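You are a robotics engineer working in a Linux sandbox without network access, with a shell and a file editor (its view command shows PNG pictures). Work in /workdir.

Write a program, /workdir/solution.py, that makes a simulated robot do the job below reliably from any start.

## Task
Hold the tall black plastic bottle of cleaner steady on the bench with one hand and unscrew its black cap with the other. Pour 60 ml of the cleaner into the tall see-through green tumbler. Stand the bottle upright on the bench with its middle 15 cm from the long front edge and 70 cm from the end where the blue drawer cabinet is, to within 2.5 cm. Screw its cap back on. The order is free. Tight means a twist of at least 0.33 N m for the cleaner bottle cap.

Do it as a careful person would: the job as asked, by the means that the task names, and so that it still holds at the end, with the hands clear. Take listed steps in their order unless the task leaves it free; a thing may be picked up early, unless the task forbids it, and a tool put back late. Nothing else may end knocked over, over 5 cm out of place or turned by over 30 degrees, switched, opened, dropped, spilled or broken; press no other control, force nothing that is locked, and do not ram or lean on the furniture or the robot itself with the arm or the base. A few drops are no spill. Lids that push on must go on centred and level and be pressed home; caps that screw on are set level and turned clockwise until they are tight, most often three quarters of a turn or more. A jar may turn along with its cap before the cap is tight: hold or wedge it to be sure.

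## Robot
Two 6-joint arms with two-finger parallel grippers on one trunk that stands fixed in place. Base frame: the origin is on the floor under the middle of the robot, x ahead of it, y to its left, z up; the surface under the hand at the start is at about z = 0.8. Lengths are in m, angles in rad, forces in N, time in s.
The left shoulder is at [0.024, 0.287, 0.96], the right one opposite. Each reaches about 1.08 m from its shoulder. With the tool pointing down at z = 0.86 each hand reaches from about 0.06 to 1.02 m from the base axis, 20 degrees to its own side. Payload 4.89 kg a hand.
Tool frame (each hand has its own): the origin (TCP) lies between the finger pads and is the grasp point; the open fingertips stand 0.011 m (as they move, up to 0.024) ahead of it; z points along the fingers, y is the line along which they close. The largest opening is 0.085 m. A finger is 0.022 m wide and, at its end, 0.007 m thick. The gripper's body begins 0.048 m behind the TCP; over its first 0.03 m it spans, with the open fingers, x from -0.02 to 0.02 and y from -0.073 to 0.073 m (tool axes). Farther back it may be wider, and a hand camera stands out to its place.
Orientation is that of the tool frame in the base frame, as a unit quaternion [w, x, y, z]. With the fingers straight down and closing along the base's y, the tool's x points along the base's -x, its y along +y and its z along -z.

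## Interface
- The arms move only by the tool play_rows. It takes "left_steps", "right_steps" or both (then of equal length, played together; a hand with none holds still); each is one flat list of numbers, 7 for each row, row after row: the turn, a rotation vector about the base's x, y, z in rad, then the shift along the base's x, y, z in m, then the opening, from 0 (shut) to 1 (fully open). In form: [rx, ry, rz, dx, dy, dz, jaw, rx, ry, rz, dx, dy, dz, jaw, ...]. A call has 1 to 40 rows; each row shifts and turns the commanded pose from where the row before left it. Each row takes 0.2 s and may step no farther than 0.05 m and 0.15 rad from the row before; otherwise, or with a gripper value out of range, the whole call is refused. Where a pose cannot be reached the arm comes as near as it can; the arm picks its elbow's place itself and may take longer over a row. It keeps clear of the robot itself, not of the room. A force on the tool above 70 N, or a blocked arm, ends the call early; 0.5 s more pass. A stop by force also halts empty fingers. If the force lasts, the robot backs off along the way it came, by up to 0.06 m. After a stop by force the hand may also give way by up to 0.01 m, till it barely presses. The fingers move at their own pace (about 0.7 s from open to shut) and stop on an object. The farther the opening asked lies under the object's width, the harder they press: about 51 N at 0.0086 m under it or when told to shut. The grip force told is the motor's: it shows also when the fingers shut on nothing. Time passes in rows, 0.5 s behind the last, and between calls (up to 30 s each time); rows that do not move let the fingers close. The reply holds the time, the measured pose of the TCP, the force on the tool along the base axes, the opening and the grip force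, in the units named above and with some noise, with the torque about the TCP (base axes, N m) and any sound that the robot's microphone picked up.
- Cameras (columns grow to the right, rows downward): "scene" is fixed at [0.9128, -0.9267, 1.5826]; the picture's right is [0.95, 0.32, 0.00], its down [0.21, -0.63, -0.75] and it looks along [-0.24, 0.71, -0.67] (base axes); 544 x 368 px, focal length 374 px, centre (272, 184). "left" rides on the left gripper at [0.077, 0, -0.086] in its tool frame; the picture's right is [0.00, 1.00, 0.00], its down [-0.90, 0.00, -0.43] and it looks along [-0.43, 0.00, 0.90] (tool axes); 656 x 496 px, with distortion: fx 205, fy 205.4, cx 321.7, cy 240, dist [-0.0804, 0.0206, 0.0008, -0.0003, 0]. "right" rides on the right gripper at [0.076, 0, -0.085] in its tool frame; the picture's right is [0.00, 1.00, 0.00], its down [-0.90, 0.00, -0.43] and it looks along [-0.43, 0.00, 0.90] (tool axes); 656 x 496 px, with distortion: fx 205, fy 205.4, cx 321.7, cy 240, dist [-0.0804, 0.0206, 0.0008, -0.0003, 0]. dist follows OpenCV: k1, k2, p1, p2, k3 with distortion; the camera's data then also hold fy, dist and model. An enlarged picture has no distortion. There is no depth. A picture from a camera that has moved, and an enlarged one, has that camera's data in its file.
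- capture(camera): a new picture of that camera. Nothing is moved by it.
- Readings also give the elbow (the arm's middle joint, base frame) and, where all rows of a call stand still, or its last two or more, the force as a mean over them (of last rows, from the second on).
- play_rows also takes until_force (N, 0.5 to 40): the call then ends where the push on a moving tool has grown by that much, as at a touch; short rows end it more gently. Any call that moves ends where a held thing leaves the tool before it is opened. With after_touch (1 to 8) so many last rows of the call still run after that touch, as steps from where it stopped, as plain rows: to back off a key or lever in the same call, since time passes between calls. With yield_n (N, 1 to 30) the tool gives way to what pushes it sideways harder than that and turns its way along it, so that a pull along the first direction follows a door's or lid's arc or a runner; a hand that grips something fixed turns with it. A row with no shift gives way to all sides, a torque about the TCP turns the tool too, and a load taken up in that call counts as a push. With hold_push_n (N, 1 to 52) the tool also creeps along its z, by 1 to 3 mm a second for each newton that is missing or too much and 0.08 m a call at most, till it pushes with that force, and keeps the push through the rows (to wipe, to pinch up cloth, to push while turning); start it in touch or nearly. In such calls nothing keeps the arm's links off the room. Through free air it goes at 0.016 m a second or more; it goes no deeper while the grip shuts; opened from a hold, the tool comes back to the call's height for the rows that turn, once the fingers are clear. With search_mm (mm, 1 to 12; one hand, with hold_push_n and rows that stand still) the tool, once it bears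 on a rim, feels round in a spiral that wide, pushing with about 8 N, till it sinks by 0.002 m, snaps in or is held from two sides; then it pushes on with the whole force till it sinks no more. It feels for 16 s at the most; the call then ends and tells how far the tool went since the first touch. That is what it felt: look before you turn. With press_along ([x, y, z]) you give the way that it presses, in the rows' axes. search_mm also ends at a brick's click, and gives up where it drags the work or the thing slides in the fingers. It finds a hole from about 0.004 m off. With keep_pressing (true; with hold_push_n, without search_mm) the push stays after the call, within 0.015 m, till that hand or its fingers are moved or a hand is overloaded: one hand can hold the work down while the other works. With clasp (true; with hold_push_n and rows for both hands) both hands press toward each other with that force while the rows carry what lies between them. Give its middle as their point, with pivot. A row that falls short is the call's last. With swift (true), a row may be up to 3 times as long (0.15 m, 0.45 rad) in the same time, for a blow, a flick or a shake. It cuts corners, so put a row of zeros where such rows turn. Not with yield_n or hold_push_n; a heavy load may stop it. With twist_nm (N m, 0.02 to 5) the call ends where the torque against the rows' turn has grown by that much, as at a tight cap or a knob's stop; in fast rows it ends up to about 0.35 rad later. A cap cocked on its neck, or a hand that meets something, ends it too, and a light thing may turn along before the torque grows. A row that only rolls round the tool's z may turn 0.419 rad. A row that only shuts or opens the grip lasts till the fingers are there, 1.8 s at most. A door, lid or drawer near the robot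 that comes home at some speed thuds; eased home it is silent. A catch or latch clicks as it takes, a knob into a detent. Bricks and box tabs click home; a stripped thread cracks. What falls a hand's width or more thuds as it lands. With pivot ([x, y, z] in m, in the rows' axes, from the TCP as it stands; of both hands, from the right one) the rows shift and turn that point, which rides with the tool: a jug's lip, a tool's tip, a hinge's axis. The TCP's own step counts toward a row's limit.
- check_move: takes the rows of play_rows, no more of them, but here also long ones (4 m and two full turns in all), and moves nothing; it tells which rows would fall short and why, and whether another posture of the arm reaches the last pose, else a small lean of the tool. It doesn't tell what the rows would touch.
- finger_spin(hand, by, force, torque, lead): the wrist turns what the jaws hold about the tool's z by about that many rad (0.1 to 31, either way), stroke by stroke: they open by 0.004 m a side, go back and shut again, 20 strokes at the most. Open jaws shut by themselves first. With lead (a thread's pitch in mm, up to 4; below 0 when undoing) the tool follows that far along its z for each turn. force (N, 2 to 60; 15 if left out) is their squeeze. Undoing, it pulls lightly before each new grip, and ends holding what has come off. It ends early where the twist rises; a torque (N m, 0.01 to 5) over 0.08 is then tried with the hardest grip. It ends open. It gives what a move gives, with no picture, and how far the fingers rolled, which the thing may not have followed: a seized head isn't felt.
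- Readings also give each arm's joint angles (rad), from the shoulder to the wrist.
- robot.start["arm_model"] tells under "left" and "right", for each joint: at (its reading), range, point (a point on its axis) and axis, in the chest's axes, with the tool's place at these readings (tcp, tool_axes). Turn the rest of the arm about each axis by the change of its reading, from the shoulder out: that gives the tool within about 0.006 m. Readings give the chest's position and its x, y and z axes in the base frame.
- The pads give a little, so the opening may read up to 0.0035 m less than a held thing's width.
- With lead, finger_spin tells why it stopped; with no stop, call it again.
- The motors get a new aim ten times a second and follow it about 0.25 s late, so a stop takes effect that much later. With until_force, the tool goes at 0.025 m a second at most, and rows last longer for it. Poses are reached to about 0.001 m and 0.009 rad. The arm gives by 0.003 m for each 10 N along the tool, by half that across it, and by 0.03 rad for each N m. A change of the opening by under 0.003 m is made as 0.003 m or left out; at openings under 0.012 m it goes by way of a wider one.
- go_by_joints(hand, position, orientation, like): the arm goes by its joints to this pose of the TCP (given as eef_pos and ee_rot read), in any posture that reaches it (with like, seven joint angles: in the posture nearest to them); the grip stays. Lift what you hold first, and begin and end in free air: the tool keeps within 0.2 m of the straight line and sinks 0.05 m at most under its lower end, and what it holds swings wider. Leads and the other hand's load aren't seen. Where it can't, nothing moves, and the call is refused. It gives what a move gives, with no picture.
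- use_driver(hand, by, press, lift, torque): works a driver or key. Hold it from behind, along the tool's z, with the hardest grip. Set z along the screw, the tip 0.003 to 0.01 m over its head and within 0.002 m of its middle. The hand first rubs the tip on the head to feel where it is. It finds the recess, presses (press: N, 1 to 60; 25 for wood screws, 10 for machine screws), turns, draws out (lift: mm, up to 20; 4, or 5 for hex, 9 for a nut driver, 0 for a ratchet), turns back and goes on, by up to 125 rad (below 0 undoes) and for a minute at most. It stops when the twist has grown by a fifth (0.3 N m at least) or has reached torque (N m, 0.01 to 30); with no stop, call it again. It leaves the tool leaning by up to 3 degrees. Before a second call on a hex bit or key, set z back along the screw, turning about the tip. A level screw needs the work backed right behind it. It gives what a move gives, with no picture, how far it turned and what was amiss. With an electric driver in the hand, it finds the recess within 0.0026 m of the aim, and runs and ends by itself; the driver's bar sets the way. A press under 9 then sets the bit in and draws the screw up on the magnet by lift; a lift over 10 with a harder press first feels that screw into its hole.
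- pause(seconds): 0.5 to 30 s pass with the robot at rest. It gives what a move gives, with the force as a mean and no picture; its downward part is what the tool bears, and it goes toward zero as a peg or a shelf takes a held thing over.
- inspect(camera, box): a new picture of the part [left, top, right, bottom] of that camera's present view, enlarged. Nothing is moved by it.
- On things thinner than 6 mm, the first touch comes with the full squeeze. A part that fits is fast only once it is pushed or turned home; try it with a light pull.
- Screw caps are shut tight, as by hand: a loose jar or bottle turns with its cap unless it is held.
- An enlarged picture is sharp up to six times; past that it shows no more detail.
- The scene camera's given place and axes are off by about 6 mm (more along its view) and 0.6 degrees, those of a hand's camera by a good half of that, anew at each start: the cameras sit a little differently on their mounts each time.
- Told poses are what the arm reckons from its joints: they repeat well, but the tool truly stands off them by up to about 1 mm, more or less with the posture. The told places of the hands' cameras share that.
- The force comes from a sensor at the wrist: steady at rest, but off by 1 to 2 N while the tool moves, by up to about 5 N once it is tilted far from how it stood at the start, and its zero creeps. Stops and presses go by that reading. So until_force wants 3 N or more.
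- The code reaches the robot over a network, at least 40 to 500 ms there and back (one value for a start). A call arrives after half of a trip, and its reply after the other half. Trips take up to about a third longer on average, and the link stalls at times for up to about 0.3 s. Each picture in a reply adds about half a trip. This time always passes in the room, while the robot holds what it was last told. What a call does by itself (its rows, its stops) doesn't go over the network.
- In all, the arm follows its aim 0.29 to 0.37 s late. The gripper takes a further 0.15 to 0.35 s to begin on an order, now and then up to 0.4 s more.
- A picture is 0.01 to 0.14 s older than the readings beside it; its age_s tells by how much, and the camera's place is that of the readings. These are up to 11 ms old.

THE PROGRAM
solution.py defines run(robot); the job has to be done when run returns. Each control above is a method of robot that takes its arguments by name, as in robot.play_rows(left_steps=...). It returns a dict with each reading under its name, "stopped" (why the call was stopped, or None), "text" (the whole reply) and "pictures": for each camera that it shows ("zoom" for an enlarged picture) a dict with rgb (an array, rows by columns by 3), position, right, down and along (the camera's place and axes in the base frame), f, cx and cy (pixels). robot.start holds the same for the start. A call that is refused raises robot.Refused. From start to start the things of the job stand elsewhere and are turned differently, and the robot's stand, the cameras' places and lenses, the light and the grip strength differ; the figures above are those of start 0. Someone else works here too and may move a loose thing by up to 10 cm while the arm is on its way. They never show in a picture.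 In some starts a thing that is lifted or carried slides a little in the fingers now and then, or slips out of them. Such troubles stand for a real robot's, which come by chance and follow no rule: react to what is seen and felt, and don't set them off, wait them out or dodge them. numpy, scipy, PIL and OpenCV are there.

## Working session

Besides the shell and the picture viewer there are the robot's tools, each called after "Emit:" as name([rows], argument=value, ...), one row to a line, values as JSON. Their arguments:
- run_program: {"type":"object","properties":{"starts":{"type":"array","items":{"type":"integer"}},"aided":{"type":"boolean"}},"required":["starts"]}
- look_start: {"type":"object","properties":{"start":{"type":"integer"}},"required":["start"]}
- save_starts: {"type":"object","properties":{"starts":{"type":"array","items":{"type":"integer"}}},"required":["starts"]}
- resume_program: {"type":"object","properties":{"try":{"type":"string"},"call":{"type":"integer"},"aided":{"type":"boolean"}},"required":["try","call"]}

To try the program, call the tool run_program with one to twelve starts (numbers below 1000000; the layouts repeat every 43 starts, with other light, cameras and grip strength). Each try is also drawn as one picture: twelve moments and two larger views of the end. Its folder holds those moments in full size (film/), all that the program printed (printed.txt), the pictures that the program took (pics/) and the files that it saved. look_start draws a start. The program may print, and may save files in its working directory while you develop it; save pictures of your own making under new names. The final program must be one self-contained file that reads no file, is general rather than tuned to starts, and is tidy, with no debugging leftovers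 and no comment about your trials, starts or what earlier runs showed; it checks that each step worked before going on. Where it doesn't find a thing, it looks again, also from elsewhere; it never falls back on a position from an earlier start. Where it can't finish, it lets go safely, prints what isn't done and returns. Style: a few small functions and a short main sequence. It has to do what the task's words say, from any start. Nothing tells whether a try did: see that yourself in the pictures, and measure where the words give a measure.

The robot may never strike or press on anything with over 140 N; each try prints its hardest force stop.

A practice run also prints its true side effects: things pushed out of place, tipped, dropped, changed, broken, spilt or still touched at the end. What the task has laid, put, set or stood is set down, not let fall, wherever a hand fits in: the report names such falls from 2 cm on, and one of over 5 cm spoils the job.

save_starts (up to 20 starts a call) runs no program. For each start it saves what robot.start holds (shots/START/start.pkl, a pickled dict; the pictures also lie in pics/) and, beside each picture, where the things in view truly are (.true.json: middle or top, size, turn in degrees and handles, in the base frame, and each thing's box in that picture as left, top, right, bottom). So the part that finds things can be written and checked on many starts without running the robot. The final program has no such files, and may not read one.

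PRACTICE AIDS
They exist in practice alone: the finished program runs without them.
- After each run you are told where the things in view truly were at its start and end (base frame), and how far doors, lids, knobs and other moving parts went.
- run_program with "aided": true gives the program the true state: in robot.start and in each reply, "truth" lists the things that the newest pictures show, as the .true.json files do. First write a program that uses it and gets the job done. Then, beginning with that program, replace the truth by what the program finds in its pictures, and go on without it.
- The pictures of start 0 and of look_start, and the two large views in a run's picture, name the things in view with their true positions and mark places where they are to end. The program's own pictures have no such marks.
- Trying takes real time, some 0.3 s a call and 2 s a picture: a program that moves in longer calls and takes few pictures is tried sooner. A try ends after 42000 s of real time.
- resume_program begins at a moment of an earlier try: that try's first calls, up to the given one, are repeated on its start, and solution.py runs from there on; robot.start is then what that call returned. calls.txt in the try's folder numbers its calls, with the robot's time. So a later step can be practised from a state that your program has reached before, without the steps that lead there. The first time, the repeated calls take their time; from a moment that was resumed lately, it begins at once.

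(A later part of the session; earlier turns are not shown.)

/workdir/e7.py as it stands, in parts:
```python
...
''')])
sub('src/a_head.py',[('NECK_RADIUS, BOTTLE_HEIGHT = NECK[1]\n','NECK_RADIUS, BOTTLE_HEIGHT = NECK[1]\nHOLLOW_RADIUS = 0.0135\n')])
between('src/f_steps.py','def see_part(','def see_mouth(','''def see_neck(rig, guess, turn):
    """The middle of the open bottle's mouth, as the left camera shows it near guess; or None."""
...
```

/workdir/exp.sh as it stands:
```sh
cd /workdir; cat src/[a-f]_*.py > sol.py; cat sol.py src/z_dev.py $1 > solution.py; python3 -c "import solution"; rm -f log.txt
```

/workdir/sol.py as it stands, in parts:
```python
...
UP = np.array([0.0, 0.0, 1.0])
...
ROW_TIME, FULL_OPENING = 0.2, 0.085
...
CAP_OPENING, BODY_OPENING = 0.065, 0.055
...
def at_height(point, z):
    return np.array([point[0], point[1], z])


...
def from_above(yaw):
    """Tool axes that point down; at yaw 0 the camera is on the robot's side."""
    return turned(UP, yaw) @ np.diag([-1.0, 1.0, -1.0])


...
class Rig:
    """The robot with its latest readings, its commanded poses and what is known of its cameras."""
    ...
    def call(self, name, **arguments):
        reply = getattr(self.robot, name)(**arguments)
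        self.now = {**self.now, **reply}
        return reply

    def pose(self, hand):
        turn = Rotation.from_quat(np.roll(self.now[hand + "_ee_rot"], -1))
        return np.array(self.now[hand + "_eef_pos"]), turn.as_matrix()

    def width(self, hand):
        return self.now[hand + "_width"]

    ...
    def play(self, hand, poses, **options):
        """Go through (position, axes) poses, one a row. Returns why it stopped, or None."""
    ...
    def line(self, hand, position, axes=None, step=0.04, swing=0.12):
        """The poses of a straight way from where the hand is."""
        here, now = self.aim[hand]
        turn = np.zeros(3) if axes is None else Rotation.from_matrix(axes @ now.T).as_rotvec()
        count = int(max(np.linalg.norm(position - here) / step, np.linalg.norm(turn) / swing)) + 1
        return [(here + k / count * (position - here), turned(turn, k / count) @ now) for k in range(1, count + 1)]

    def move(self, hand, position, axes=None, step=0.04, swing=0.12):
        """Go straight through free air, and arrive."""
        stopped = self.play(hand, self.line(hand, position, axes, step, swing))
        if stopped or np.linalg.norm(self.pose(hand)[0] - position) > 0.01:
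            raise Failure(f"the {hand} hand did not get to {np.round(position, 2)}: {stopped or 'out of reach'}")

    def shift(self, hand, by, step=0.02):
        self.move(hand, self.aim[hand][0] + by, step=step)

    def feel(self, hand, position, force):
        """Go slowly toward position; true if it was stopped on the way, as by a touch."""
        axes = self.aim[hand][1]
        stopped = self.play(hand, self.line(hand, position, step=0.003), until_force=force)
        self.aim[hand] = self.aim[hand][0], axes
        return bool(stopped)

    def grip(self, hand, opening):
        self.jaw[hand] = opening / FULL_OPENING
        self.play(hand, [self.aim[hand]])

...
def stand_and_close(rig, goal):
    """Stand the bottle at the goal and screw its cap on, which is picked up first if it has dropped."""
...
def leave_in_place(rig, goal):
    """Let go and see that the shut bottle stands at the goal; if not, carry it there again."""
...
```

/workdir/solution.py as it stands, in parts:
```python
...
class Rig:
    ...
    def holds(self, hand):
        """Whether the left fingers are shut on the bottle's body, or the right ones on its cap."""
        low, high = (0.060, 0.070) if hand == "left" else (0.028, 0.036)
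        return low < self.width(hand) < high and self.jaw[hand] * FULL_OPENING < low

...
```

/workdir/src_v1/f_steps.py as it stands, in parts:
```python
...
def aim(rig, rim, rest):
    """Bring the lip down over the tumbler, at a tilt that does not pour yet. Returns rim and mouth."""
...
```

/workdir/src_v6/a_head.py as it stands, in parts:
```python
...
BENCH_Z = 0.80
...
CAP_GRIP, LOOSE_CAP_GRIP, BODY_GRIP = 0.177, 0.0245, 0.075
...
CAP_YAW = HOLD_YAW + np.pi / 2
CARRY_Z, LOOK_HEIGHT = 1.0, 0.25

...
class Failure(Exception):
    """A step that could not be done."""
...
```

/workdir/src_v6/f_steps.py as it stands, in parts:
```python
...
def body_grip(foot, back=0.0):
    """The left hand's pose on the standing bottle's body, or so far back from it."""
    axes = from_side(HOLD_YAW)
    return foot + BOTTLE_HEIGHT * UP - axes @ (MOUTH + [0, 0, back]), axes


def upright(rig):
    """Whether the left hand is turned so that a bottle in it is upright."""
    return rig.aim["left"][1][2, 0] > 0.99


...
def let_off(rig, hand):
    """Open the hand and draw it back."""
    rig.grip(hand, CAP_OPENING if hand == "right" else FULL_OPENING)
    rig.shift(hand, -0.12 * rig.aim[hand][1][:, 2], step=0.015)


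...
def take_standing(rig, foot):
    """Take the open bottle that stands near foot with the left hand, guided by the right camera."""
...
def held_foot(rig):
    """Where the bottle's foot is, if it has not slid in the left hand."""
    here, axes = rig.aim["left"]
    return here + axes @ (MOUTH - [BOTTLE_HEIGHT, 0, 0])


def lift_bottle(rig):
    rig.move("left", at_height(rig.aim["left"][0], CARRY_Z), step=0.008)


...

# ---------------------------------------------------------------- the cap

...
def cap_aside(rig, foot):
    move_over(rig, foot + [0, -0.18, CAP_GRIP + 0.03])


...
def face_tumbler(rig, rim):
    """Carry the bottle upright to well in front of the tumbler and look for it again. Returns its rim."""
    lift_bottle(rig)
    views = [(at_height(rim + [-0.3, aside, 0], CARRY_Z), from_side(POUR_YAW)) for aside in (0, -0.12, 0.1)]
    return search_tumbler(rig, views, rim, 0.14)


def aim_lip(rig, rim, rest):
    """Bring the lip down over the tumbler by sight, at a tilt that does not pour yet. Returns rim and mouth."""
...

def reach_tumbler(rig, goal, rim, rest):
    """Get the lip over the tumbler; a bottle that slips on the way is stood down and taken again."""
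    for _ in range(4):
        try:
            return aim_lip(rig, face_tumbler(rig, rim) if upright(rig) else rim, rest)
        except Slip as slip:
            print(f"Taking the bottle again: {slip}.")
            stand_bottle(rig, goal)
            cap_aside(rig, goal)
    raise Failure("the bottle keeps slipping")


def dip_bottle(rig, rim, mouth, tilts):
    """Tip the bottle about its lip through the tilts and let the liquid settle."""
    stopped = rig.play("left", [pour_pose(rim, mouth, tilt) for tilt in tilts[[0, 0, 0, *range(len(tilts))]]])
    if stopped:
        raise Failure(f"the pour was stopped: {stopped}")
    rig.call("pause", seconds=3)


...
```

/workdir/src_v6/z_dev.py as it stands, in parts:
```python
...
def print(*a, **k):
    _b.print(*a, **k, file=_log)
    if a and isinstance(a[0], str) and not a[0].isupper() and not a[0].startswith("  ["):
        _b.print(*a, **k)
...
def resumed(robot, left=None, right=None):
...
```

View /workdir/v/a.png

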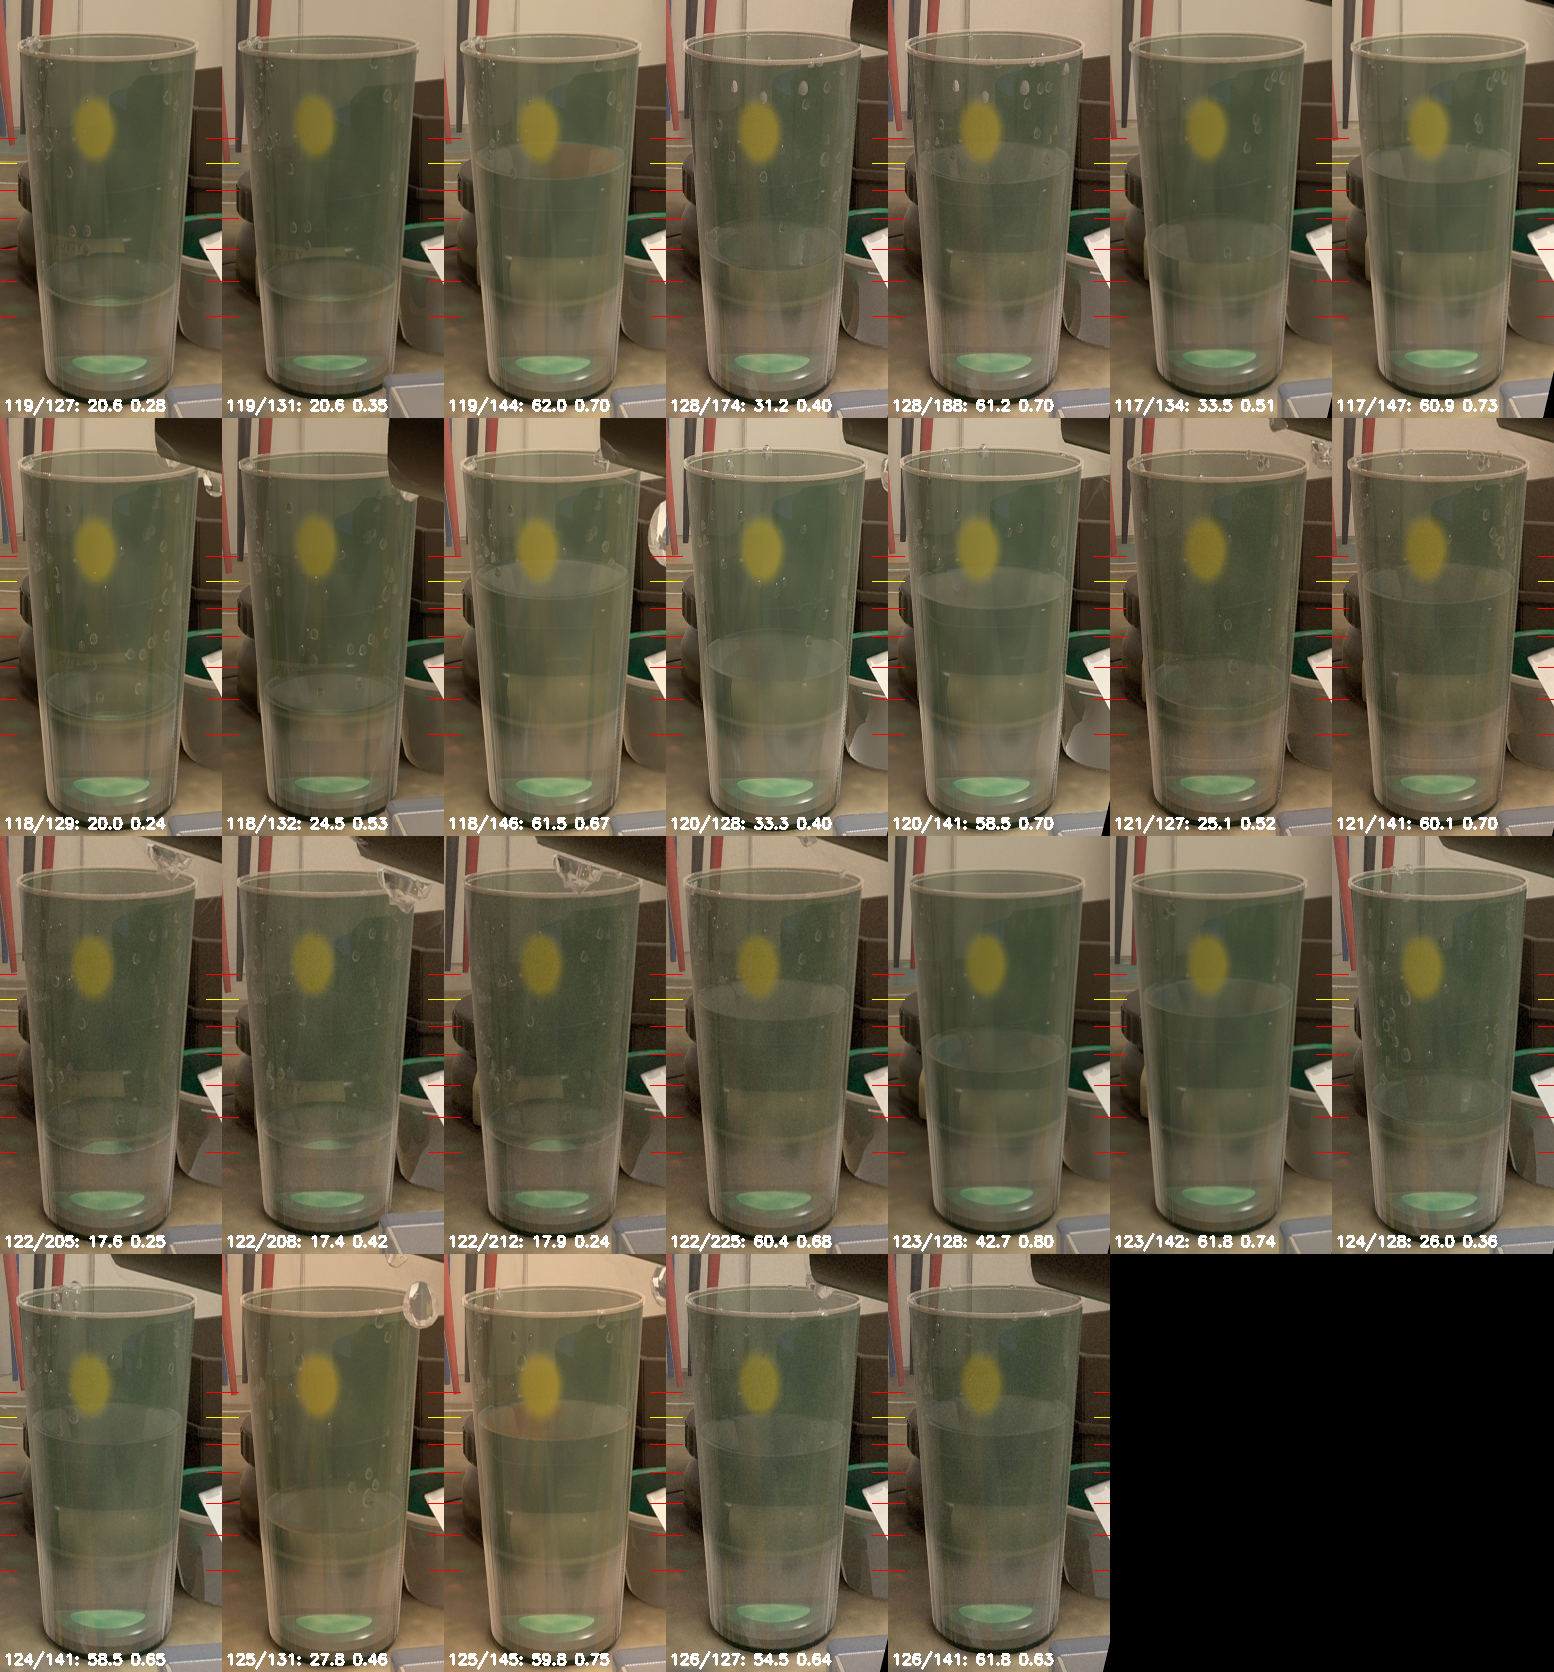

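```bash
cd /workdir; grep -l "left the tool" runs/*/log.txt | while read f; do echo "$f: $(grep 'left the tool' $f | cut -c1-110 | tr '\n' '|')"; done; grep -n . runs/050_start119/calls.txt | sed -n '86,125p' | tr '\n' ';'; cat > x16.py <<'EOF'
def things(robot):
    return {x["name"]: x for x in robot.capture(camera="right").get("truth", []) + robot.capture(camera="scene").get("truth", [])}

def cup(robot, tag):
    t = things(robot)
    _b.print(tag, [(n, t[n]["centre"], t[n]["yaw"]) for n in ("small plastic cup", "airbrush handle") if n in t])
    return t

def run(robot):
    rig = Rig(robot)
    rig.move("left", np.array([0.5, 0.45, 1.15]))
    rig.move("right", np.array([0.62, 0.0, 1.15]))
    t = cup(robot, "start")
    h = t["airbrush handle"]; _b.print(h)
    c = np.array(h["centre"])
    rig.grip("right", 0.03)
    for z in (0.05, 0.035, 0.028):
        rig.move("right", at_height(c, 0.8 + z + 0.01), from_above(np.pi / 2), step=0.02)
        rig.call("pause", seconds=3)
        cup(robot, f"near {z}")
    rig.move("right", at_height(c, 0.8265), step=0.003)
    rig.grip("right", 0)
    _b.print("width", rig.width("right"))
    cup(robot, "gripped")
    rig.shift("right", 0.004 * UP)
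    rig.move("right", rig.aim["right"][0], from_above(np.pi / 2 - 0.8), swing=0.05)
    rig.shift("right", -0.004 * UP)
    rig.grip("right", 0.03)
    rig.shift("right", 0.2 * UP)
    for k in range(3):
        cup(robot, "end"); rig.call("pause", seconds=10)
EOF
sh exp.sh x16.py
```

```text
runs/017_start9/log.txt:   [101 t=177.3 play_rows stopped: stopped in row 8 (left hand): the held thing left the tool; the commanded po|Not done: the left hand was stopped: stopped in row 8 (left hand): the held thing left the tool; the commanded|
runs/018_start9/log.txt:   [17 t=189.8 play_rows stopped: stopped in row 1 (left hand): the held thing left the tool; the commanded pos|step 8 [ 0.4807 -0.0513  0.9805] 0.0096 1.7 [-4.2, 0.6, -2.4] ([0.49, -0.066, 0.882], 0) stopped in row 1 (lef|
runs/019_start9/log.txt:   [14 t=143.4 play_rows stopped: stopped in row 13 (left hand): the held thing left the tool; the commanded po|lift stopped in row 13 (left hand): the held thing left the tool; the commanded pose is now the measured one|
runs/021_start18/log.txt:   [76 t=107.1 play_rows stopped: stopped in row 6 (right hand): the held thing left the tool; the commanded po|Taking the bottle again: the right hand did not get to [ 0.49 -0.1   0.99]: stopped in row 6 (right hand): the|
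runs/025_start24/log.txt:   [52 t=66.9 play_rows stopped: stopped in row 1 (right hand): the held thing left the tool; the commanded pos|
runs/029_start32/log.txt:   [93 t=174.2 play_rows stopped: stopped in row 10 (right hand): the held thing left the tool; the commanded p|
runs/032_start32/log.txt:   [2 t=180.8 play_rows stopped: stopped in row 13 (left hand): the held thing left the tool; the commanded pos|
runs/036_start39/log.txt:   [51 t=61.5 play_rows stopped: stopped in row 3 (right hand): the held thing left the tool; the commanded pos|  [116 t=136.0 play_rows stopped: stopped in row 9 (right hand): the held thing left the tool; the commanded p|
runs/036_start45/log.txt:   [76 t=84.6 play_rows stopped: stopped in row 10 (right hand): the held thing left the tool; the commanded po|  [154 t=219.1 play_rows stopped: stopped in row 10 (right hand): the held thing left the tool; the commanded |
runs/036_start74/log.txt:   [80 t=87.8 play_rows stopped: stopped in row 8 (right hand): the held thing left the tool; the commanded pos|
86:86 144.6 s finger_spin;87:87 145.9 s play_rows;88:88 149.9 s play_rows;89:89 152.6 s play_rows;90:90 156.6 s play_rows;91:91 160.3 s play_rows;92:92 160.4 s inspect;93:93 160.7 s inspect;94:94 168.1 s play_rows;95:95 168.2 s inspect;96:96 168.7 s inspect;97:97 170.4 s play_rows;98:98 170.5 s inspect;99:99 171.0 s inspect;100:100 172.6 s play_rows;101:101 178.7 s play_rows;102:102 182.3 s pause;103:103 185.5 s play_rows;104:104 189.0 s pause;105:105 189.1 s inspect;106:106 190.8 s play_rows;107:107 194.3 s pause;108:108 194.4 s inspect;109:109 199.3 s play_rows;110:110 199.3 s inspect;111:111 199.8 s inspect;112:112 201.5 s play_rows;113:113 201.5 s inspect;114:114 202.0 s inspect;115:115 203.7 s play_rows;116:116 209.5 s play_rows;117:117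 213.1 s pause;118:118 216.2 s play_rows;119:119 219.8 s pause;120:120 219.8 s inspect;121:121 220.9 s play_rows;122:122 223.8 s play_rows;123:123 230.0 s play_rows;124:124 238.8 s play_rows;125:125 240.2 s play_rows;
```

Emit:
run_program(starts=[119], aided=true)

```text
start 119: the program ran to its end; ended at 70 s after 35 calls; force stops 0; side effects: none; picture: runs/051_start119/film.png
truly, at the start (base frame, m): cleaner bottle middle [0.505, -0.006, 0.882], turned 131.0 degrees; rinse tumbler middle [0.897, 0.118, 0.846], turned -90.0 degrees; front bench strip top [0.48, -0.05, 0.8], turned -90.0 degrees; cleaner bottle cap middle [0.505, -0.006, 0.962], turned 131.0 degrees
truly, at the end (base frame, m): cleaner bottle middle [0.505, -0.006, 0.882], turned 131.0 degrees; rinse tumbler middle [0.897, 0.118, 0.846], turned -90.0 degrees; front bench strip top [0.48, -0.05, 0.8], turned -90.0 degrees; cleaner bottle cap middle [0.505, -0.006, 0.962], turned 131.0 degrees; airbrush handle middle [0.71, 0.021, 0.806], turned -19.0 degrees; airbrush body middle [0.758, 0.001, 0.809], turned 92.0 degrees; air valve middle [0.737, 0.067, 0.806], turned 52.0 degrees; spring guide middle [0.757, 0.051, 0.805], turned 9.0 degrees; small plastic cup middle [0.762, -0.057, 0.816], turned -81.0 degrees; chuck nut middle [0.765, 0.074, 0.804], turned 179.0 degrees; needle guide middle [0.779, 0.06, 0.803], turned -174.0 degrees; paper towel middle [0.776, -0.032, 0.803], its own corners [[0.653, 0.105, 0.802], [0.648, -0.148, 0.8], [0.9, -0.178, 0.8], [0.894, 0.089, 0.833]], 100% lying open; nozzle head middle [0.804, 0.052, 0.804], turned -169.0 degrees; airbrush trigger middle [0.809, 0.081, 0.807], turned -90.0 degrees; airbrush needle middle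 [0.819, 0.018, 0.801], turned 4.0 degrees; big cleaning brush middle [0.74, -0.129, 0.804], turned -3.0 degrees
truly, parts that move: spray trigger slides from 0 (shut) to 3 (open) mm: -0 at the start, -0 to -0 on the way, -0 at the end
start [('small plastic cup', [0.767, -0.052, 0.816], -90.0), ('airbrush handle', [0.707, 0.024, 0.806], -6.0)]
{'name': 'airbrush handle', 'centre': [0.707, 0.024, 0.806], 'size': [0.012, 0.012, 0.062], 'yaw': -6.0, 'tilt': 92, 'foot_top_z': [0.799, 0.813]}
near 0.05 [('small plastic cup', [0.767, -0.052, 0.816], -90.0), ('airbrush handle', [0.707, 0.024, 0.806], -6.0)]
near 0.035 [('small plastic cup', [0.767, -0.052, 0.816], -90.0), ('airbrush handle', [0.707, 0.024, 0.806], -6.0)]
near 0.028 [('small plastic cup', [0.765, -0.053, 0.816], -108.0), ('airbrush handle', [0.708, 0.024, 0.806], -6.0)]
width 0.0
gripped [('small plastic cup', [0.766, -0.055, 0.816], -90.0), ('airbrush handle', [0.711, 0.024, 0.805], -3.0)]
end [('small plastic cup', [0.765, -0.056, 0.816], -53.0), ('airbrush handle', [0.71, 0.021, 0.806], -19.0)]
end [('small plastic cup', [0.764, -0.056, 0.816], -71.0), ('airbrush handle', [0.71, 0.021, 0.806], -19.0)]
end [('small plastic cup', [0.763, -0.057, 0.816], -82.0), ('airbrush handle', [0.71, 0.021, 0.806], -19.0)]
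```

```bash
cd /workdir; cat > x16.py <<'EOF'
def things(robot):
    return {x["name"]: x for x in robot.capture(camera="right").get("truth", []) + robot.capture(camera="scene").get("truth", [])}

def run(robot):
    rig = Rig(robot)
    rig.move("left", np.array([0.5, 0.45, 1.15]))
    rig.move("right", np.array([0.62, -0.45, 1.2]))
    t = things(robot)
    for n in t:
        if "toy" in n or "turntable" in n: _b.print(t[n])
    c = np.array(t["unsanded toy head"]["centre"])
    rig.move("right", c + 0.15 * UP, step=0.02)
    rig.feel("right", c + 0.012 * UP, 6)
    rig.grip("right", 0.03)
    _b.print("width", rig.width("right"), rig.pose("right")[0])
    rig.shift("right", 0.002 * UP)
    rig.move("right", rig.aim["right"][0], from_above(1.0), swing=0.05)
    rig.shift("right", -0.002 * UP)
    rig.grip("right", 0.085)
    rig.shift("right", 0.2 * UP)
    t = things(robot)
    for n in t:
        if "unsanded" in n: _b.print(t[n])
EOF
sh exp.sh x16.py
```

```text
(no output)
```

Emit:
run_program(starts=[119], aided=true)

```text
start 119: the program crashed; ended at 23 s after 9 calls; force stops 0; side effects: toy rough/cap is still touched; picture: runs/052_start119/film.png
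truly, at the start (base frame, m): cleaner bottle middle [0.505, -0.006, 0.882], turned 131.0 degrees; rinse tumbler middle [0.897, 0.118, 0.846], turned -90.0 degrees; front bench strip top [0.48, -0.05, 0.8], turned -90.0 degrees; cleaner bottle cap middle [0.505, -0.006, 0.962], turned 131.0 degrees
truly, at the end (base frame, m): cleaner bottle middle [0.505, -0.006, 0.882], turned 131.0 degrees; rinse tumbler middle [0.897, 0.118, 0.846], turned -90.0 degrees; unsanded toy head middle [0.9, -0.504, 0.89], turned -75.0 degrees; unsanded vinyl toy middle [0.9, -0.504, 0.831], turned -75.0 degrees; soft side of the wash bottle middle [0.905, -0.402, 0.866], slid to -0.0 (shut 0.0, open 0.005); waste jar cap middle [1.03, -0.465, 0.892], turned -90.0 degrees; wash bottle middle [0.905, -0.365, 0.885], turned -90.0 degrees; spout cap middle [0.868, -0.365, 0.931], turned -90.0 degrees; waste jar middle [1.03, -0.465, 0.847], turned -90.0 degrees; bath lid middle [0.986, -0.685, 0.912], turned to -0.0 degrees (shut 0.0, open 100.0); ultrasonic bath middle [0.98, -0.685, 0.854], turned -90.0 degrees; bath start key middle [0.904, -0.735, 0.868], slid to -0.0 (shut 0.0, open 0.002); water bottle middle [1.085, -0.35, 0.885], turned -90.0 degrees; blank toy head middle [0.73, -0.685, 0.914], turned -90.0 degrees; blank vinyl toy middle [0.73, -0.685, 0.855], turned -90.0 degrees; paper scrap middle [0.885, -0.27, 0.804], its own corners [[0.881, -0.255, 0.8], [0.881, -0.288, 0.8], [0.899, -0.295, 0.8], [0.895, -0.26, 0.8]], 100% lying open
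truly, parts that move: spray trigger slides from 0 (shut) to 3 (open) mm: -0 at the start, -0 to -0 on the way, -0 at the end; soft side of the wash bottle slides from 0 (shut) to 5 (open) mm: -0 at the start, -0 to -0 on the way, -0 at the end; bottom left spares cabinet drawer slides from 0 (shut) to 125 (open) mm: 0 at the start, 0 to 0 on the way, 0 at the end; bath lid turns from 0 (shut) to 100 (open) degrees: -0 at the start, -0 to -0 on the way, -0 at the end; bottom second spares cabinet drawer slides from 0 (shut) to 125 (open) mm: 0 at the start, 0 to 0 on the way, 0 at the end; third left spares cabinet drawer slides from 0 (shut) to 125 (open) mm: 0 at the start, 0 to 0 on the way, 0 at the end; bath start key slides from 0 (shut) to 2 (open) mm: -0 at the start, -0 to -0 on the way, -0 at the end
{'name': 'blank toy head', 'centre': [0.73, -0.685, 0.914], 'size': [0.059, 0.059, 0.056], 'yaw': -90.0, 'tilt': 0, 'foot_top_z': [0.886, 0.942]}
{'name': 'unsanded toy head', 'centre': [0.9, -0.505, 0.89], 'size': [0.059, 0.059, 0.056], 'yaw': -80.0, 'tilt': 0, 'foot_top_z': [0.862, 0.918]}
{'name': 'blank vinyl toy', 'centre': [0.73, -0.685, 0.855], 'size': [0.077, 0.049, 0.062], 'yaw': -90.0, 'tilt': 0, 'foot_top_z': [0.824, 0.886]}
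width 0.0372 [ 0.9009 -0.5046  0.9182]
Traceback (most recent call last):
  File "solution.py", line 1093, in run
    rig.shift("right", 0.002 * UP)
    ~~~~~~~~~^^^^^^^^^^^^^^^^^^^^^
  File "solution.py", line 458, in shift
    self.move(hand, self.aim[hand][0] + by, step=step)
    ~~~~~~~~~^^^^^^^^^^^^^^^^^^^^^^^^^^^^^^^^^^^^^^^^^
  File "solution.py", line 455, in move
    raise Failure(f"the {hand} hand did not get to {np.round(position, 2)}: {stopped or 'out of reach'}")
<run_path>.Failure: the right hand did not get to [ 0.9 -0.5  0.9]: out of reach
```

```bash
cd /workdir; python3 - <<'EOF'
s=open('x16.py').read()
a=s.index('    rig.feel('); b=s.index('    rig.grip("right", 0.085)')
s=s[:a]+'''    rig.play("right", rig.line("right", c + 0.032 * UP, step=0.01))
    rig.grip("right", 0.03)
    _b.print("width", rig.width("right"), rig.pose("right")[0])
    rig.play("right", rig.line("right", rig.aim["right"][0], from_above(1.0), swing=0.05))
'''+s[b:]
open('x16.py','w').write(s)
EOF
sh exp.sh x16.py
```

```text
(no output)
```

Emit:
run_program(starts=[119], aided=true)

```text
start 119: the program crashed; ended at 22 s after 10 calls; force stops 0; side effects: toy rough was pushed out of place; picture: runs/053_start119/film.png
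truly, at the start (base frame, m): cleaner bottle middle [0.505, -0.006, 0.882], turned 131.0 degrees; rinse tumbler middle [0.897, 0.118, 0.846], turned -90.0 degrees; front bench strip top [0.48, -0.05, 0.8], turned -90.0 degrees; cleaner bottle cap middle [0.505, -0.006, 0.962], turned 131.0 degrees
truly, at the end (base frame, m): cleaner bottle middle [0.505, -0.006, 0.882], turned 131.0 degrees; rinse tumbler middle [0.897, 0.118, 0.846], turned -90.0 degrees; front bench strip top [0.48, -0.05, 0.8], turned -90.0 degrees; spout cap middle [0.868, -0.365, 0.931], turned -90.0 degrees; unsanded toy head middle [0.9, -0.504, 0.89], turned -43.0 degrees; bottom left spares cabinet drawer middle [1.093, -0.545, 1.129], slid to 0.0 (shut 0.0, open 0.125); waste jar cap middle [1.03, -0.465, 0.892], turned -90.0 degrees; third left spares cabinet drawer middle [1.093, -0.545, 1.202], slid to 0.0 (shut 0.0, open 0.125); soft side of the wash bottle middle [0.905, -0.402, 0.866], slid to -0.0 (shut 0.0, open 0.005); bottom second spares cabinet drawer middle [1.093, -0.642, 1.129], slid to 0.0 (shut 0.0, open 0.125); wash bottle middle [0.905, -0.365, 0.885], turned -90.0 degrees; unsanded vinyl toy middle [0.9, -0.504, 0.831], turned -43.0 degrees; bath lid middle [0.986, -0.685, 0.912], turned to -0.0 degrees (shut 0.0, open 100.0); water bottle cap middle [1.085, -0.35, 0.967], turned -90.0 degrees; third second spares cabinet drawer middle [1.093, -0.642, 1.202], slid to 0.0 (shut 0.0, open 0.125); waste jar middle [1.03, -0.465, 0.847], turned -90.0 degrees
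truly, parts that move: spray trigger slides from 0 (shut) to 3 (open) mm: -0 at the start, -0 to -0 on the way, -0 at the end; soft side of the wash bottle slides from 0 (shut) to 5 (open) mm: -0 at the start, -0 to -0 on the way, -0 at the end; bottom left spares cabinet drawer slides from 0 (shut) to 125 (open) mm: 0 at the start, 0 to 0 on the way, 0 at the end; bath lid turns from 0 (shut) to 100 (open) degrees: -0 at the start, -0 to -0 on the way, -0 at the end; bottom second spares cabinet drawer slides from 0 (shut) to 125 (open) mm: 0 at the start, 0 to 0 on the way, 0 at the end; third left spares cabinet drawer slides from 0 (shut) to 125 (open) mm: 0 at the start, 0 to 0 on the way, 0 at the end; bath start key slides from 0 (shut) to 2 (open) mm: -0 at the start, -0 to -0 on the way, -0 at the end; third second spares cabinet drawer slides from 0 (shut) to 125 (open) mm: 0 at the start, 0 to 0 on the way, 0 at the end
{'name': 'blank toy head', 'centre': [0.73, -0.685, 0.914], 'size': [0.059, 0.059, 0.056], 'yaw': -90.0, 'tilt': 0, 'foot_top_z': [0.886, 0.942]}
{'name': 'unsanded toy head', 'centre': [0.9, -0.505, 0.89], 'size': [0.059, 0.059, 0.056], 'yaw': -80.0, 'tilt': 0, 'foot_top_z': [0.862, 0.918]}
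{'name': 'blank vinyl toy', 'centre': [0.73, -0.685, 0.855], 'size': [0.077, 0.049, 0.062], 'yaw': -90.0, 'tilt': 0, 'foot_top_z': [0.824, 0.886]}
width 0.0308 [ 0.9005 -0.5042  0.9237]
Traceback (most recent call last):
  File "solution.py", line 1095, in run
    rig.shift("right", 0.2 * UP)
    ~~~~~~~~~^^^^^^^^^^^^^^^^^^^
  File "solution.py", line 458, in shift
    self.move(hand, self.aim[hand][0] + by, step=step)
    ~~~~~~~~~^^^^^^^^^^^^^^^^^^^^^^^^^^^^^^^^^^^^^^^^^
  File "solution.py", line 455, in move
    raise Failure(f"the {hand} hand did not get to {np.round(position, 2)}: {stopped or 'out of reach'}")
<run_path>.Failure: the right hand did not get to [ 0.9  -0.5   1.12]: out of reach
```

```bash
cd /workdir; python3 - <<'EOF'
p='src/a_head.py'; s=open(p).read()
s=s.replace("CARRY_Z, LOOK_HEIGHT = 1.0, 0.25","LOW_Z, CARRY_Z, LOOK_HEIGHT = BENCH_Z + BODY_GRIP + 0.02, 1.0, 0.25")
open(p,'w').write(s)
p='src/f_steps.py'; s=open(p).read()
a=s.index('def lift_bottle'); b=s.index('# ---------------------------------------------------------------- the cap')
s=s[:a]+'''def take_again(rig):
    """Let go of the bottle, which stands on the bench, and take it afresh."""
    if not upright(rig):
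        raise Failure("the bottle has fallen out of the hand")
    foot = at_height(held_foot(rig), BENCH_Z)
    let_off(rig, "left")
    take_standing(rig, foot)


def lift_bottle(rig, height):
    rig.move("left", at_height(rig.aim["left"][0], height), step=0.008)


def carry_bottle(rig, foot):
    """Carry the open bottle to over foot; along the bare front of the bench it is kept low, where it cannot fall far."""
    height = LOW_Z if upright(rig) and rig.aim["left"][0][2] < LOW_Z + 0.01 else CARRY_Z
    grip, axes = body_grip(foot)
    lift_bottle(rig, height)
    rig.move("left", at_height(grip, height), axes, step=0.015, swing=0.05)


def stand_bottle(rig, goal):
    """Stand the open bottle at the goal; it is let go and taken afresh, so that it is flat on the bench."""
    for _ in range(5):
        print("STAND", held_foot(rig) - goal)
        if rig.holds("left") and np.linalg.norm(held_foot(rig) - goal) < 0.01:
            return
        try:
            if rig.holds("left"):
                cap_aside(rig, goal)
                carry_bottle(rig, goal)
                rig.feel("left", body_grip(goal)[0] - 0.02 * UP, 6)
        except Slip as slip:
            print(f"Taking the bottle again: {slip}.")
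        take_again(rig)
    raise Failure("the bottle could not be stood at its place")


'''+s[b:]
s=s.replace('''        lift_bottle(rig)
        rig.move("left", at_height(goal + [0.05, 0.32, 0], CARRY_Z), step=0.015)
''','''        carry_bottle(rig, goal + [0.05, 0.32, 0])
''')
s=s.replace('''    lift_bottle(rig)
    views = [''','''    lift_bottle(rig, CARRY_Z)
    views = [''')
a=s.index('def reach_tumbler'); b=s.index('def dip_bottle')
s=s[:a]+'''def reach_tumbler(rig, goal, rim, rest):
    """Get the lip over the tumbler; a bottle that slips on the way is stood down and taken again."""
    for _ in range(4):
        try:
            if upright(rig):
                carry_bottle(rig, np.array([goal[0], rim[1], BENCH_Z]))
                rim = face_tumbler(rig, rim)
            return aim_lip(rig, rim, rest)
        except Slip as slip:
            print(f"Taking the bottle again: {slip}.")
            if rig.holds("left"):
                stand_bottle(rig, goal)
            else:
                take_again(rig)
            cap_aside(rig, goal)
    raise Failure("the bottle keeps slipping")


'''+s[b:]
open(p,'w').write(s)
EOF
grep -n "lift_bottle\|CARRY_Z" src/f_steps.py; sh build.sh; cat runs/018_start9/log.txt | cut -c1-200 | tail -22; tail -30 runs/018_start9/solution.py
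```

```text
224:def lift_bottle(rig, height):
230:    height = LOW_Z if upright(rig) and rig.aim["left"][0][2] < LOW_Z + 0.01 else CARRY_Z
232:    lift_bottle(rig, height)
413:    lift_bottle(rig, CARRY_Z)
414:    views = [(at_height(rim + [-0.3, aside, 0], CARRY_Z), from_side(POUR_YAW)) for aside in (0, -0.12, 0.1)]
510:            rig.move(hand, at_height(here - [0.2, 0, 0], CARRY_Z), from_side(POUR_YAW), step=0.015, swing=0.05)
  [p2 t=177.8 left {' bottle': ([0.483, -0.055, 0.908], 0), 'tumbler': ([0.897, 0.219, 0.846], 0), 'tle cap': ([0.485, -0.231, 0.993], 0)}]
step 0 [ 0.481  -0.0512  0.9003] 0.0632 58.1 [-4.5, 0.6, -5.2] ([0.483, -0.055, 0.908], 0) None
  [p4 t=179.1 left {' bottle': ([0.483, -0.055, 0.918], 0), 'tumbler': ([0.897, 0.219, 0.846], 0), 'tle cap': ([0.485, -0.231, 0.993], 0)}]
step 1 [ 0.481  -0.0509  0.91  ] 0.0632 58.0 [-4.5, 1.0, -5.5] ([0.483, -0.055, 0.918], 0) None
  [p6 t=180.4 left {' bottle': ([0.483, -0.055, 0.927], 0), 'tumbler': ([0.897, 0.219, 0.846], 0), 'tle cap': ([0.485, -0.231, 0.993], 0)}]
step 2 [ 0.481  -0.0508  0.9199] 0.0632 58.3 [-4.0, 1.1, -5.8] ([0.483, -0.055, 0.927], 0) None
  [p8 t=181.7 left {' bottle': ([0.483, -0.055, 0.938], 0), 'tumbler': ([0.897, 0.219, 0.846], 0), 'tle cap': ([0.485, -0.231, 0.993], 0)}]
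step 3 [ 0.4809 -0.0511  0.9306] 0.0632 57.0 [-4.3, 0.4, -5.3] ([0.483, -0.055, 0.938], 0) None
  [p10 t=183.1 left {' bottle': ([0.483, -0.056, 0.948], 0), 'tumbler': ([0.897, 0.219, 0.846], 0), 'tle cap': ([0.485, -0.231, 0.993], 0)}]
step 4 [ 0.4808 -0.0519  0.9401] 0.0632 57.5 [-4.3, 1.1, -5.3] ([0.483, -0.056, 0.948], 0) None
  [p12 t=185.3 left {' bottle': ([0.494, -0.068, 0.882], 0), 'tumbler': ([0.897, 0.219, 0.846], 0), 'tle cap': ([0.484, -0.231, 0.993], 0)}]
step 5 [ 0.4824 -0.0512  0.9633] 0.0256 23.2 [-4.4, 1.5, 31.4] ([0.494, -0.068, 0.882], 0) None
  [p14 t=187.0 left {' bottle': ([0.494, -0.069, 0.883], 0), 'tumbler': ([0.897, 0.219, 0.846], 0), 'tle cap': ([0.485, -0.231, 0.993], 0)}]
step 6 [ 0.4819 -0.0518  0.9648] 0.0248 60.9 [-1.3, 1.1, 6.3] ([0.494, -0.069, 0.883], 0) None
  [p16 t=188.2 left {' bottle': ([0.491, -0.068, 0.888], 1), 'tumbler': ([0.897, 0.219, 0.846], 0), 'tle cap': ([0.485, -0.231, 0.993], 0)}]
step 7 [ 0.4805 -0.0512  0.97  ] 0.0248 59.7 [-4.6, 1.0, -5.1] ([0.491, -0.068, 0.888], 1) None
  [17 t=189.8 play_rows stopped: stopped in row 1 (left hand): the held thing left the tool; the commanded pose is now the measured one]
  [p18 t=189.8 left {' bottle': ([0.49, -0.066, 0.882], 0), 'tumbler': ([0.897, 0.219, 0.846], 0), 'tle cap': ([0.485, -0.231, 0.993], 0)}]
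step 8 [ 0.4807 -0.0513  0.9805] 0.0096 1.7 [-4.2, 0.6, -2.4] ([0.49, -0.066, 0.882], 0) stopped in row 1 (left hand): the held thing left the tool; the commanded pose is now the measured one
def _logged(self, name, **arguments):
    reply = _call(self, name, **arguments)
    _count[0] += 1
    if reply.get("stopped"):
        print(f"  [{_count[0]} t={self.now.get('time_s')} {name} stopped: {reply['stopped']}]")
    if "sound" in reply.get("text", "") or "heard" in reply.get("text", ""):
        print(f"  [{_count[0]} SOUND", [l for l in reply["text"].splitlines() if "sound" in l or "heard" in l])
    for cam, pic in (reply.get("pictures") or {}).items():
        things = {t["name"][-7:]: (t["centre"], t["tilt"]) for t in reply.get("truth", []) if t["name"] in ("cleaner bottle", "cleaner bottle cap", "rinse tumbler")}
        _pickle.dump((pic, {k: v for k, v in self.now.items() if k != "pictures"}), open(f"p{_count[0]}.pkl", "wb"))
        print(f"  [p{_count[0]} t={self.now.get('time_s')} {arguments.get('camera')} {things or ''}]")
    return reply
Rig.call = _logged
def resumed(robot, left=None, right=None):
    start = dict(robot.start)
    start.update(robot.pause(seconds=0.5))
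    start["pictures"] = {h: robot.capture(camera=h)["pictures"][h] for h in ("left", "right")}
    robot.start = start
    rig = Rig(robot)
    if left is not None: rig.jaw["left"] = left
    if right is not None: rig.jaw["right"] = right
    return rig
def run(robot):
    rig = resumed(robot, left=0.0, right=0.0)
    for k in range(12):
        stopped = rig.play("left", rig.line("left", rig.pose("left")[0] + 0.01 * UP, step=0.015))
        r = rig.call("capture", camera="left")
        b = [t for t in r.get("truth", []) if t["name"] == "cleaner bottle"]
        print("step", k, rig.pose("left")[0], rig.width("left"), rig.now["left_finger_force"], rig.now["left_ft_force"], b and (b[0]["centre"], b[0]["tilt"]), stopped)
        if stopped: break
```

Emit:
run_program(starts=[127,9,32], aided=true)

```text
start 127: the program ran to its end; ended at 453 s after 215 calls; force stops 0; side effects: none; picture: runs/054_start127/film.png
truly, at the start (base frame, m): cleaner bottle middle [0.564, 0.006, 0.882], turned 147.0 degrees; rinse tumbler middle [0.947, 0.118, 0.846], turned -90.0 degrees; front bench strip top [0.53, -0.05, 0.8], turned -90.0 degrees; cleaner bottle cap middle [0.564, 0.006, 0.962], turned 147.0 degrees
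truly, at the end (base frame, m): cleaner bottle middle [0.531, -0.158, 0.882], turned 152.0 degrees; rinse tumbler middle [0.947, 0.118, 0.846], turned -90.0 degrees; front bench strip top [0.53, -0.05, 0.8], turned -90.0 degrees; cleaner bottle cap middle [0.531, -0.158, 0.962], turned 147.0 degrees; airbrush handle middle [0.757, 0.024, 0.806], turned -6.0 degrees; big cleaning brush middle [0.789, -0.13, 0.804], turned -4.0 degrees; small cleaning brush middle [0.774, -0.117, 0.803], turned -51.0 degrees; airbrush body middle [0.806, 0.003, 0.808], turned 101.0 degrees; small plastic cup middle [0.817, -0.052, 0.816], turned -90.0 degrees; air valve middle [0.786, 0.069, 0.806], turned 51.0 degrees; paper towel middle [0.825, -0.032, 0.803], its own corners [[0.7, 0.106, 0.8], [0.697, -0.148, 0.8], [0.949, -0.177, 0.8], [0.944, 0.09, 0.833]], 100% lying open; wooden clay tool middle [0.824, -0.199, 0.805], turned -94.0 degrees; needle guide middle [0.829, 0.061, 0.803], turned -174.0 degrees; blue paintbrush middle [0.839, -0.136, 0.803], turned -58.0 degrees; steel pick middle [0.831, -0.217, 0.803], turned -85.0 degrees; sculpting spatula middle [0.839, -0.228, 0.802], turned -84.0 degrees
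truly, parts that move: turntable plate turns from 0 (shut) to 360 (open) degrees: 0 at the start, 0 to 0 on the way, 0 at the end; regulator knob turns from 0 (shut) to 280 (open) degrees: 0 at the start, 0 to 0 on the way, 0 at the end; spray trigger slides from 0 (shut) to 3 (open) mm: -0 at the start, -0 to -0 on the way, -0 at the end; pliers handle turns from 0 (shut) to 28 (open) degrees: -0 at the start, -0 to -0 on the way, -0 at the end
Taking the bottle again: the right hand lost its hold.
dip: volume 240 expected 33.0 level 31.030889125973136
dip: volume 206 expected 30.0 level 60.15417756049097
Poured 60 ml.
Done.

start 9: the program ran to its end; ended at 342 s after 147 calls; force stops 0; side effects: none; picture: runs/054_start9/film.png
truly, at the start (base frame, m): cleaner bottle middle [0.494, 0.089, 0.882], turned -121.0 degrees; rinse tumbler middle [0.897, 0.219, 0.846], turned -90.0 degrees; front bench strip top [0.48, 0.05, 0.8], turned -90.0 degrees; cleaner bottle cap middle [0.494, 0.089, 0.962], turned -121.0 degrees
truly, at the end (base frame, m): cleaner bottle middle [0.48, -0.049, 0.882], turned -130.0 degrees; rinse tumbler middle [0.897, 0.219, 0.846], turned -90.0 degrees; front bench strip top [0.48, 0.05, 0.8], turned -90.0 degrees; cleaner bottle cap middle [0.48, -0.049, 0.962], turned -122.0 degrees; airbrush handle middle [0.707, 0.124, 0.806], turned -6.0 degrees; big cleaning brush middle [0.739, -0.03, 0.804], turned -4.0 degrees; small cleaning brush middle [0.724, -0.017, 0.803], turned -51.0 degrees; airbrush body middle [0.756, 0.103, 0.808], turned 101.0 degrees; air valve middle [0.736, 0.169, 0.806], turned 51.0 degrees; small plastic cup middle [0.767, 0.048, 0.816], turned -90.0 degrees; paper towel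 middle [0.775, 0.069, 0.803], its own corners [[0.65, 0.206, 0.8], [0.647, -0.048, 0.8], [0.899, -0.077, 0.8], [0.894, 0.19, 0.833]], 100% lying open; needle guide middle [0.779, 0.161, 0.803], turned -174.0 degrees; wooden clay tool middle [0.774, -0.099, 0.805], turned -94.0 degrees; blue paintbrush middle [0.789, -0.036, 0.803], turned -58.0 degrees; steel pick middle [0.781, -0.117, 0.803], turned -85.0 degrees; sculpting spatula middle [0.789, -0.127, 0.802], turned -84.0 degrees
truly, parts that move: turntable plate turns from 0 (shut) to 360 (open) degrees: 0 at the start, 0 to 0 on the way, 0 at the end; regulator knob turns from 0 (shut) to 280 (open) degrees: 0 at the start, 0 to 0 on the way, 0 at the end; spray trigger slides from 0 (shut) to 3 (open) mm: -0 at the start, -0 to -0 on the way, -0 at the end; pliers handle turns from 0 (shut) to 28 (open) degrees: -0 at the start, -0 to -0 on the way, -0 at the end
dip: volume 219 expected 33.0 level 43.95476777826753
dip: volume 190 expected 17.0 level 59.33588958399653
Poured 59 ml.
Done.

start 32: the program ran to its end; ended at 382 s after 168 calls; force stops 0; side effects: none; picture: runs/054_start32/film.png
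truly, at the start (base frame, m): cleaner bottle middle [0.605, -0.007, 0.882], turned 43.0 degrees; rinse tumbler middle [0.947, 0.119, 0.846], turned -90.0 degrees; front bench strip top [0.53, -0.05, 0.8], turned -90.0 degrees; cleaner bottle cap middle [0.605, -0.007, 0.962], turned 43.0 degrees
truly, at the end (base frame, m): cleaner bottle middle [0.536, -0.149, 0.882], turned 50.0 degrees; rinse tumbler middle [0.947, 0.119, 0.846], turned -90.0 degrees; front bench strip top [0.53, -0.05, 0.8], turned -90.0 degrees; cleaner bottle cap middle [0.536, -0.149, 0.962], turned 29.0 degrees; airbrush handle middle [0.757, 0.024, 0.806], turned -6.0 degrees; big cleaning brush middle [0.789, -0.13, 0.804], turned -4.0 degrees; small cleaning brush middle [0.774, -0.117, 0.803], turned -51.0 degrees; airbrush body middle [0.806, 0.003, 0.808], turned 101.0 degrees; air valve middle [0.786, 0.069, 0.806], turned 51.0 degrees; small plastic cup middle [0.817, -0.052, 0.816], turned -90.0 degrees; paper towel middle [0.825, -0.031, 0.803], its own corners [[0.7, 0.106, 0.8], [0.697, -0.148, 0.8], [0.949, -0.177, 0.8], [0.944, 0.09, 0.833]], 100% lying open; needle guide middle [0.829, 0.061, 0.803], turned -174.0 degrees; wooden clay tool middle [0.824, -0.199, 0.805], turned -94.0 degrees; blue paintbrush middle [0.839, -0.136, 0.803], turned -58.0 degrees; steel pick middle [0.831, -0.217, 0.803], turned -85.0 degrees; sculpting spatula middle [0.839, -0.227, 0.802], turned -84.0 degrees
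truly, parts that move: turntable plate turns from 0 (shut) to 360 (open) degrees: 0 at the start, 0 to 0 on the way, 0 at the end; pliers handle turns from 0 (shut) to 28 (open) degrees: -0 at the start, -0 to -0 on the way, -0 at the end; regulator knob turns from 0 (shut) to 280 (open) degrees: 0 at the start, 0 to 0 on the way, 0 at the end; spray trigger slides from 0 (shut) to 3 (open) mm: -0 at the start, -0 to -0 on the way, -0 at the end
dip: volume 250 expected 33.0 level None
dip: volume 250 expected 51.0 level 31.720755527556815
dip: volume 194 expected 29.3 level 60.70167946037568
Poured 61 ml.
Done.
```

```bash
cd /workdir; cat > x17.py <<'EOF'
def run(robot):
    rig = resumed(robot, left=BODY_OPENING / FULL_OPENING, right=0.0)
    goal = at_height(held_foot(rig), BENCH_Z)
    rim = np.array([0.947, 0.118, 0.8915])
    _carry = carry_bottle
    def watched(rig, foot):
        _carry(rig, foot)
        t = [t for t in rig.call("capture", camera="left").get("truth", []) if t["name"] == "cleaner bottle"]
        _b.print("carried", np.round(held_foot(rig), 3), rig.width("left"), t and (t[0]["centre"], t[0]["tilt"]))
    globals()["carry_bottle"] = watched
    rim, mouth = reach_tumbler(rig, goal, rim, 1.2)
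    _b.print("mouth", mouth)
    stand_and_close(rig, goal)
    leave_in_place(rig, goal)
EOF
sh exp.sh x17.py
```

```text
(no output)
```

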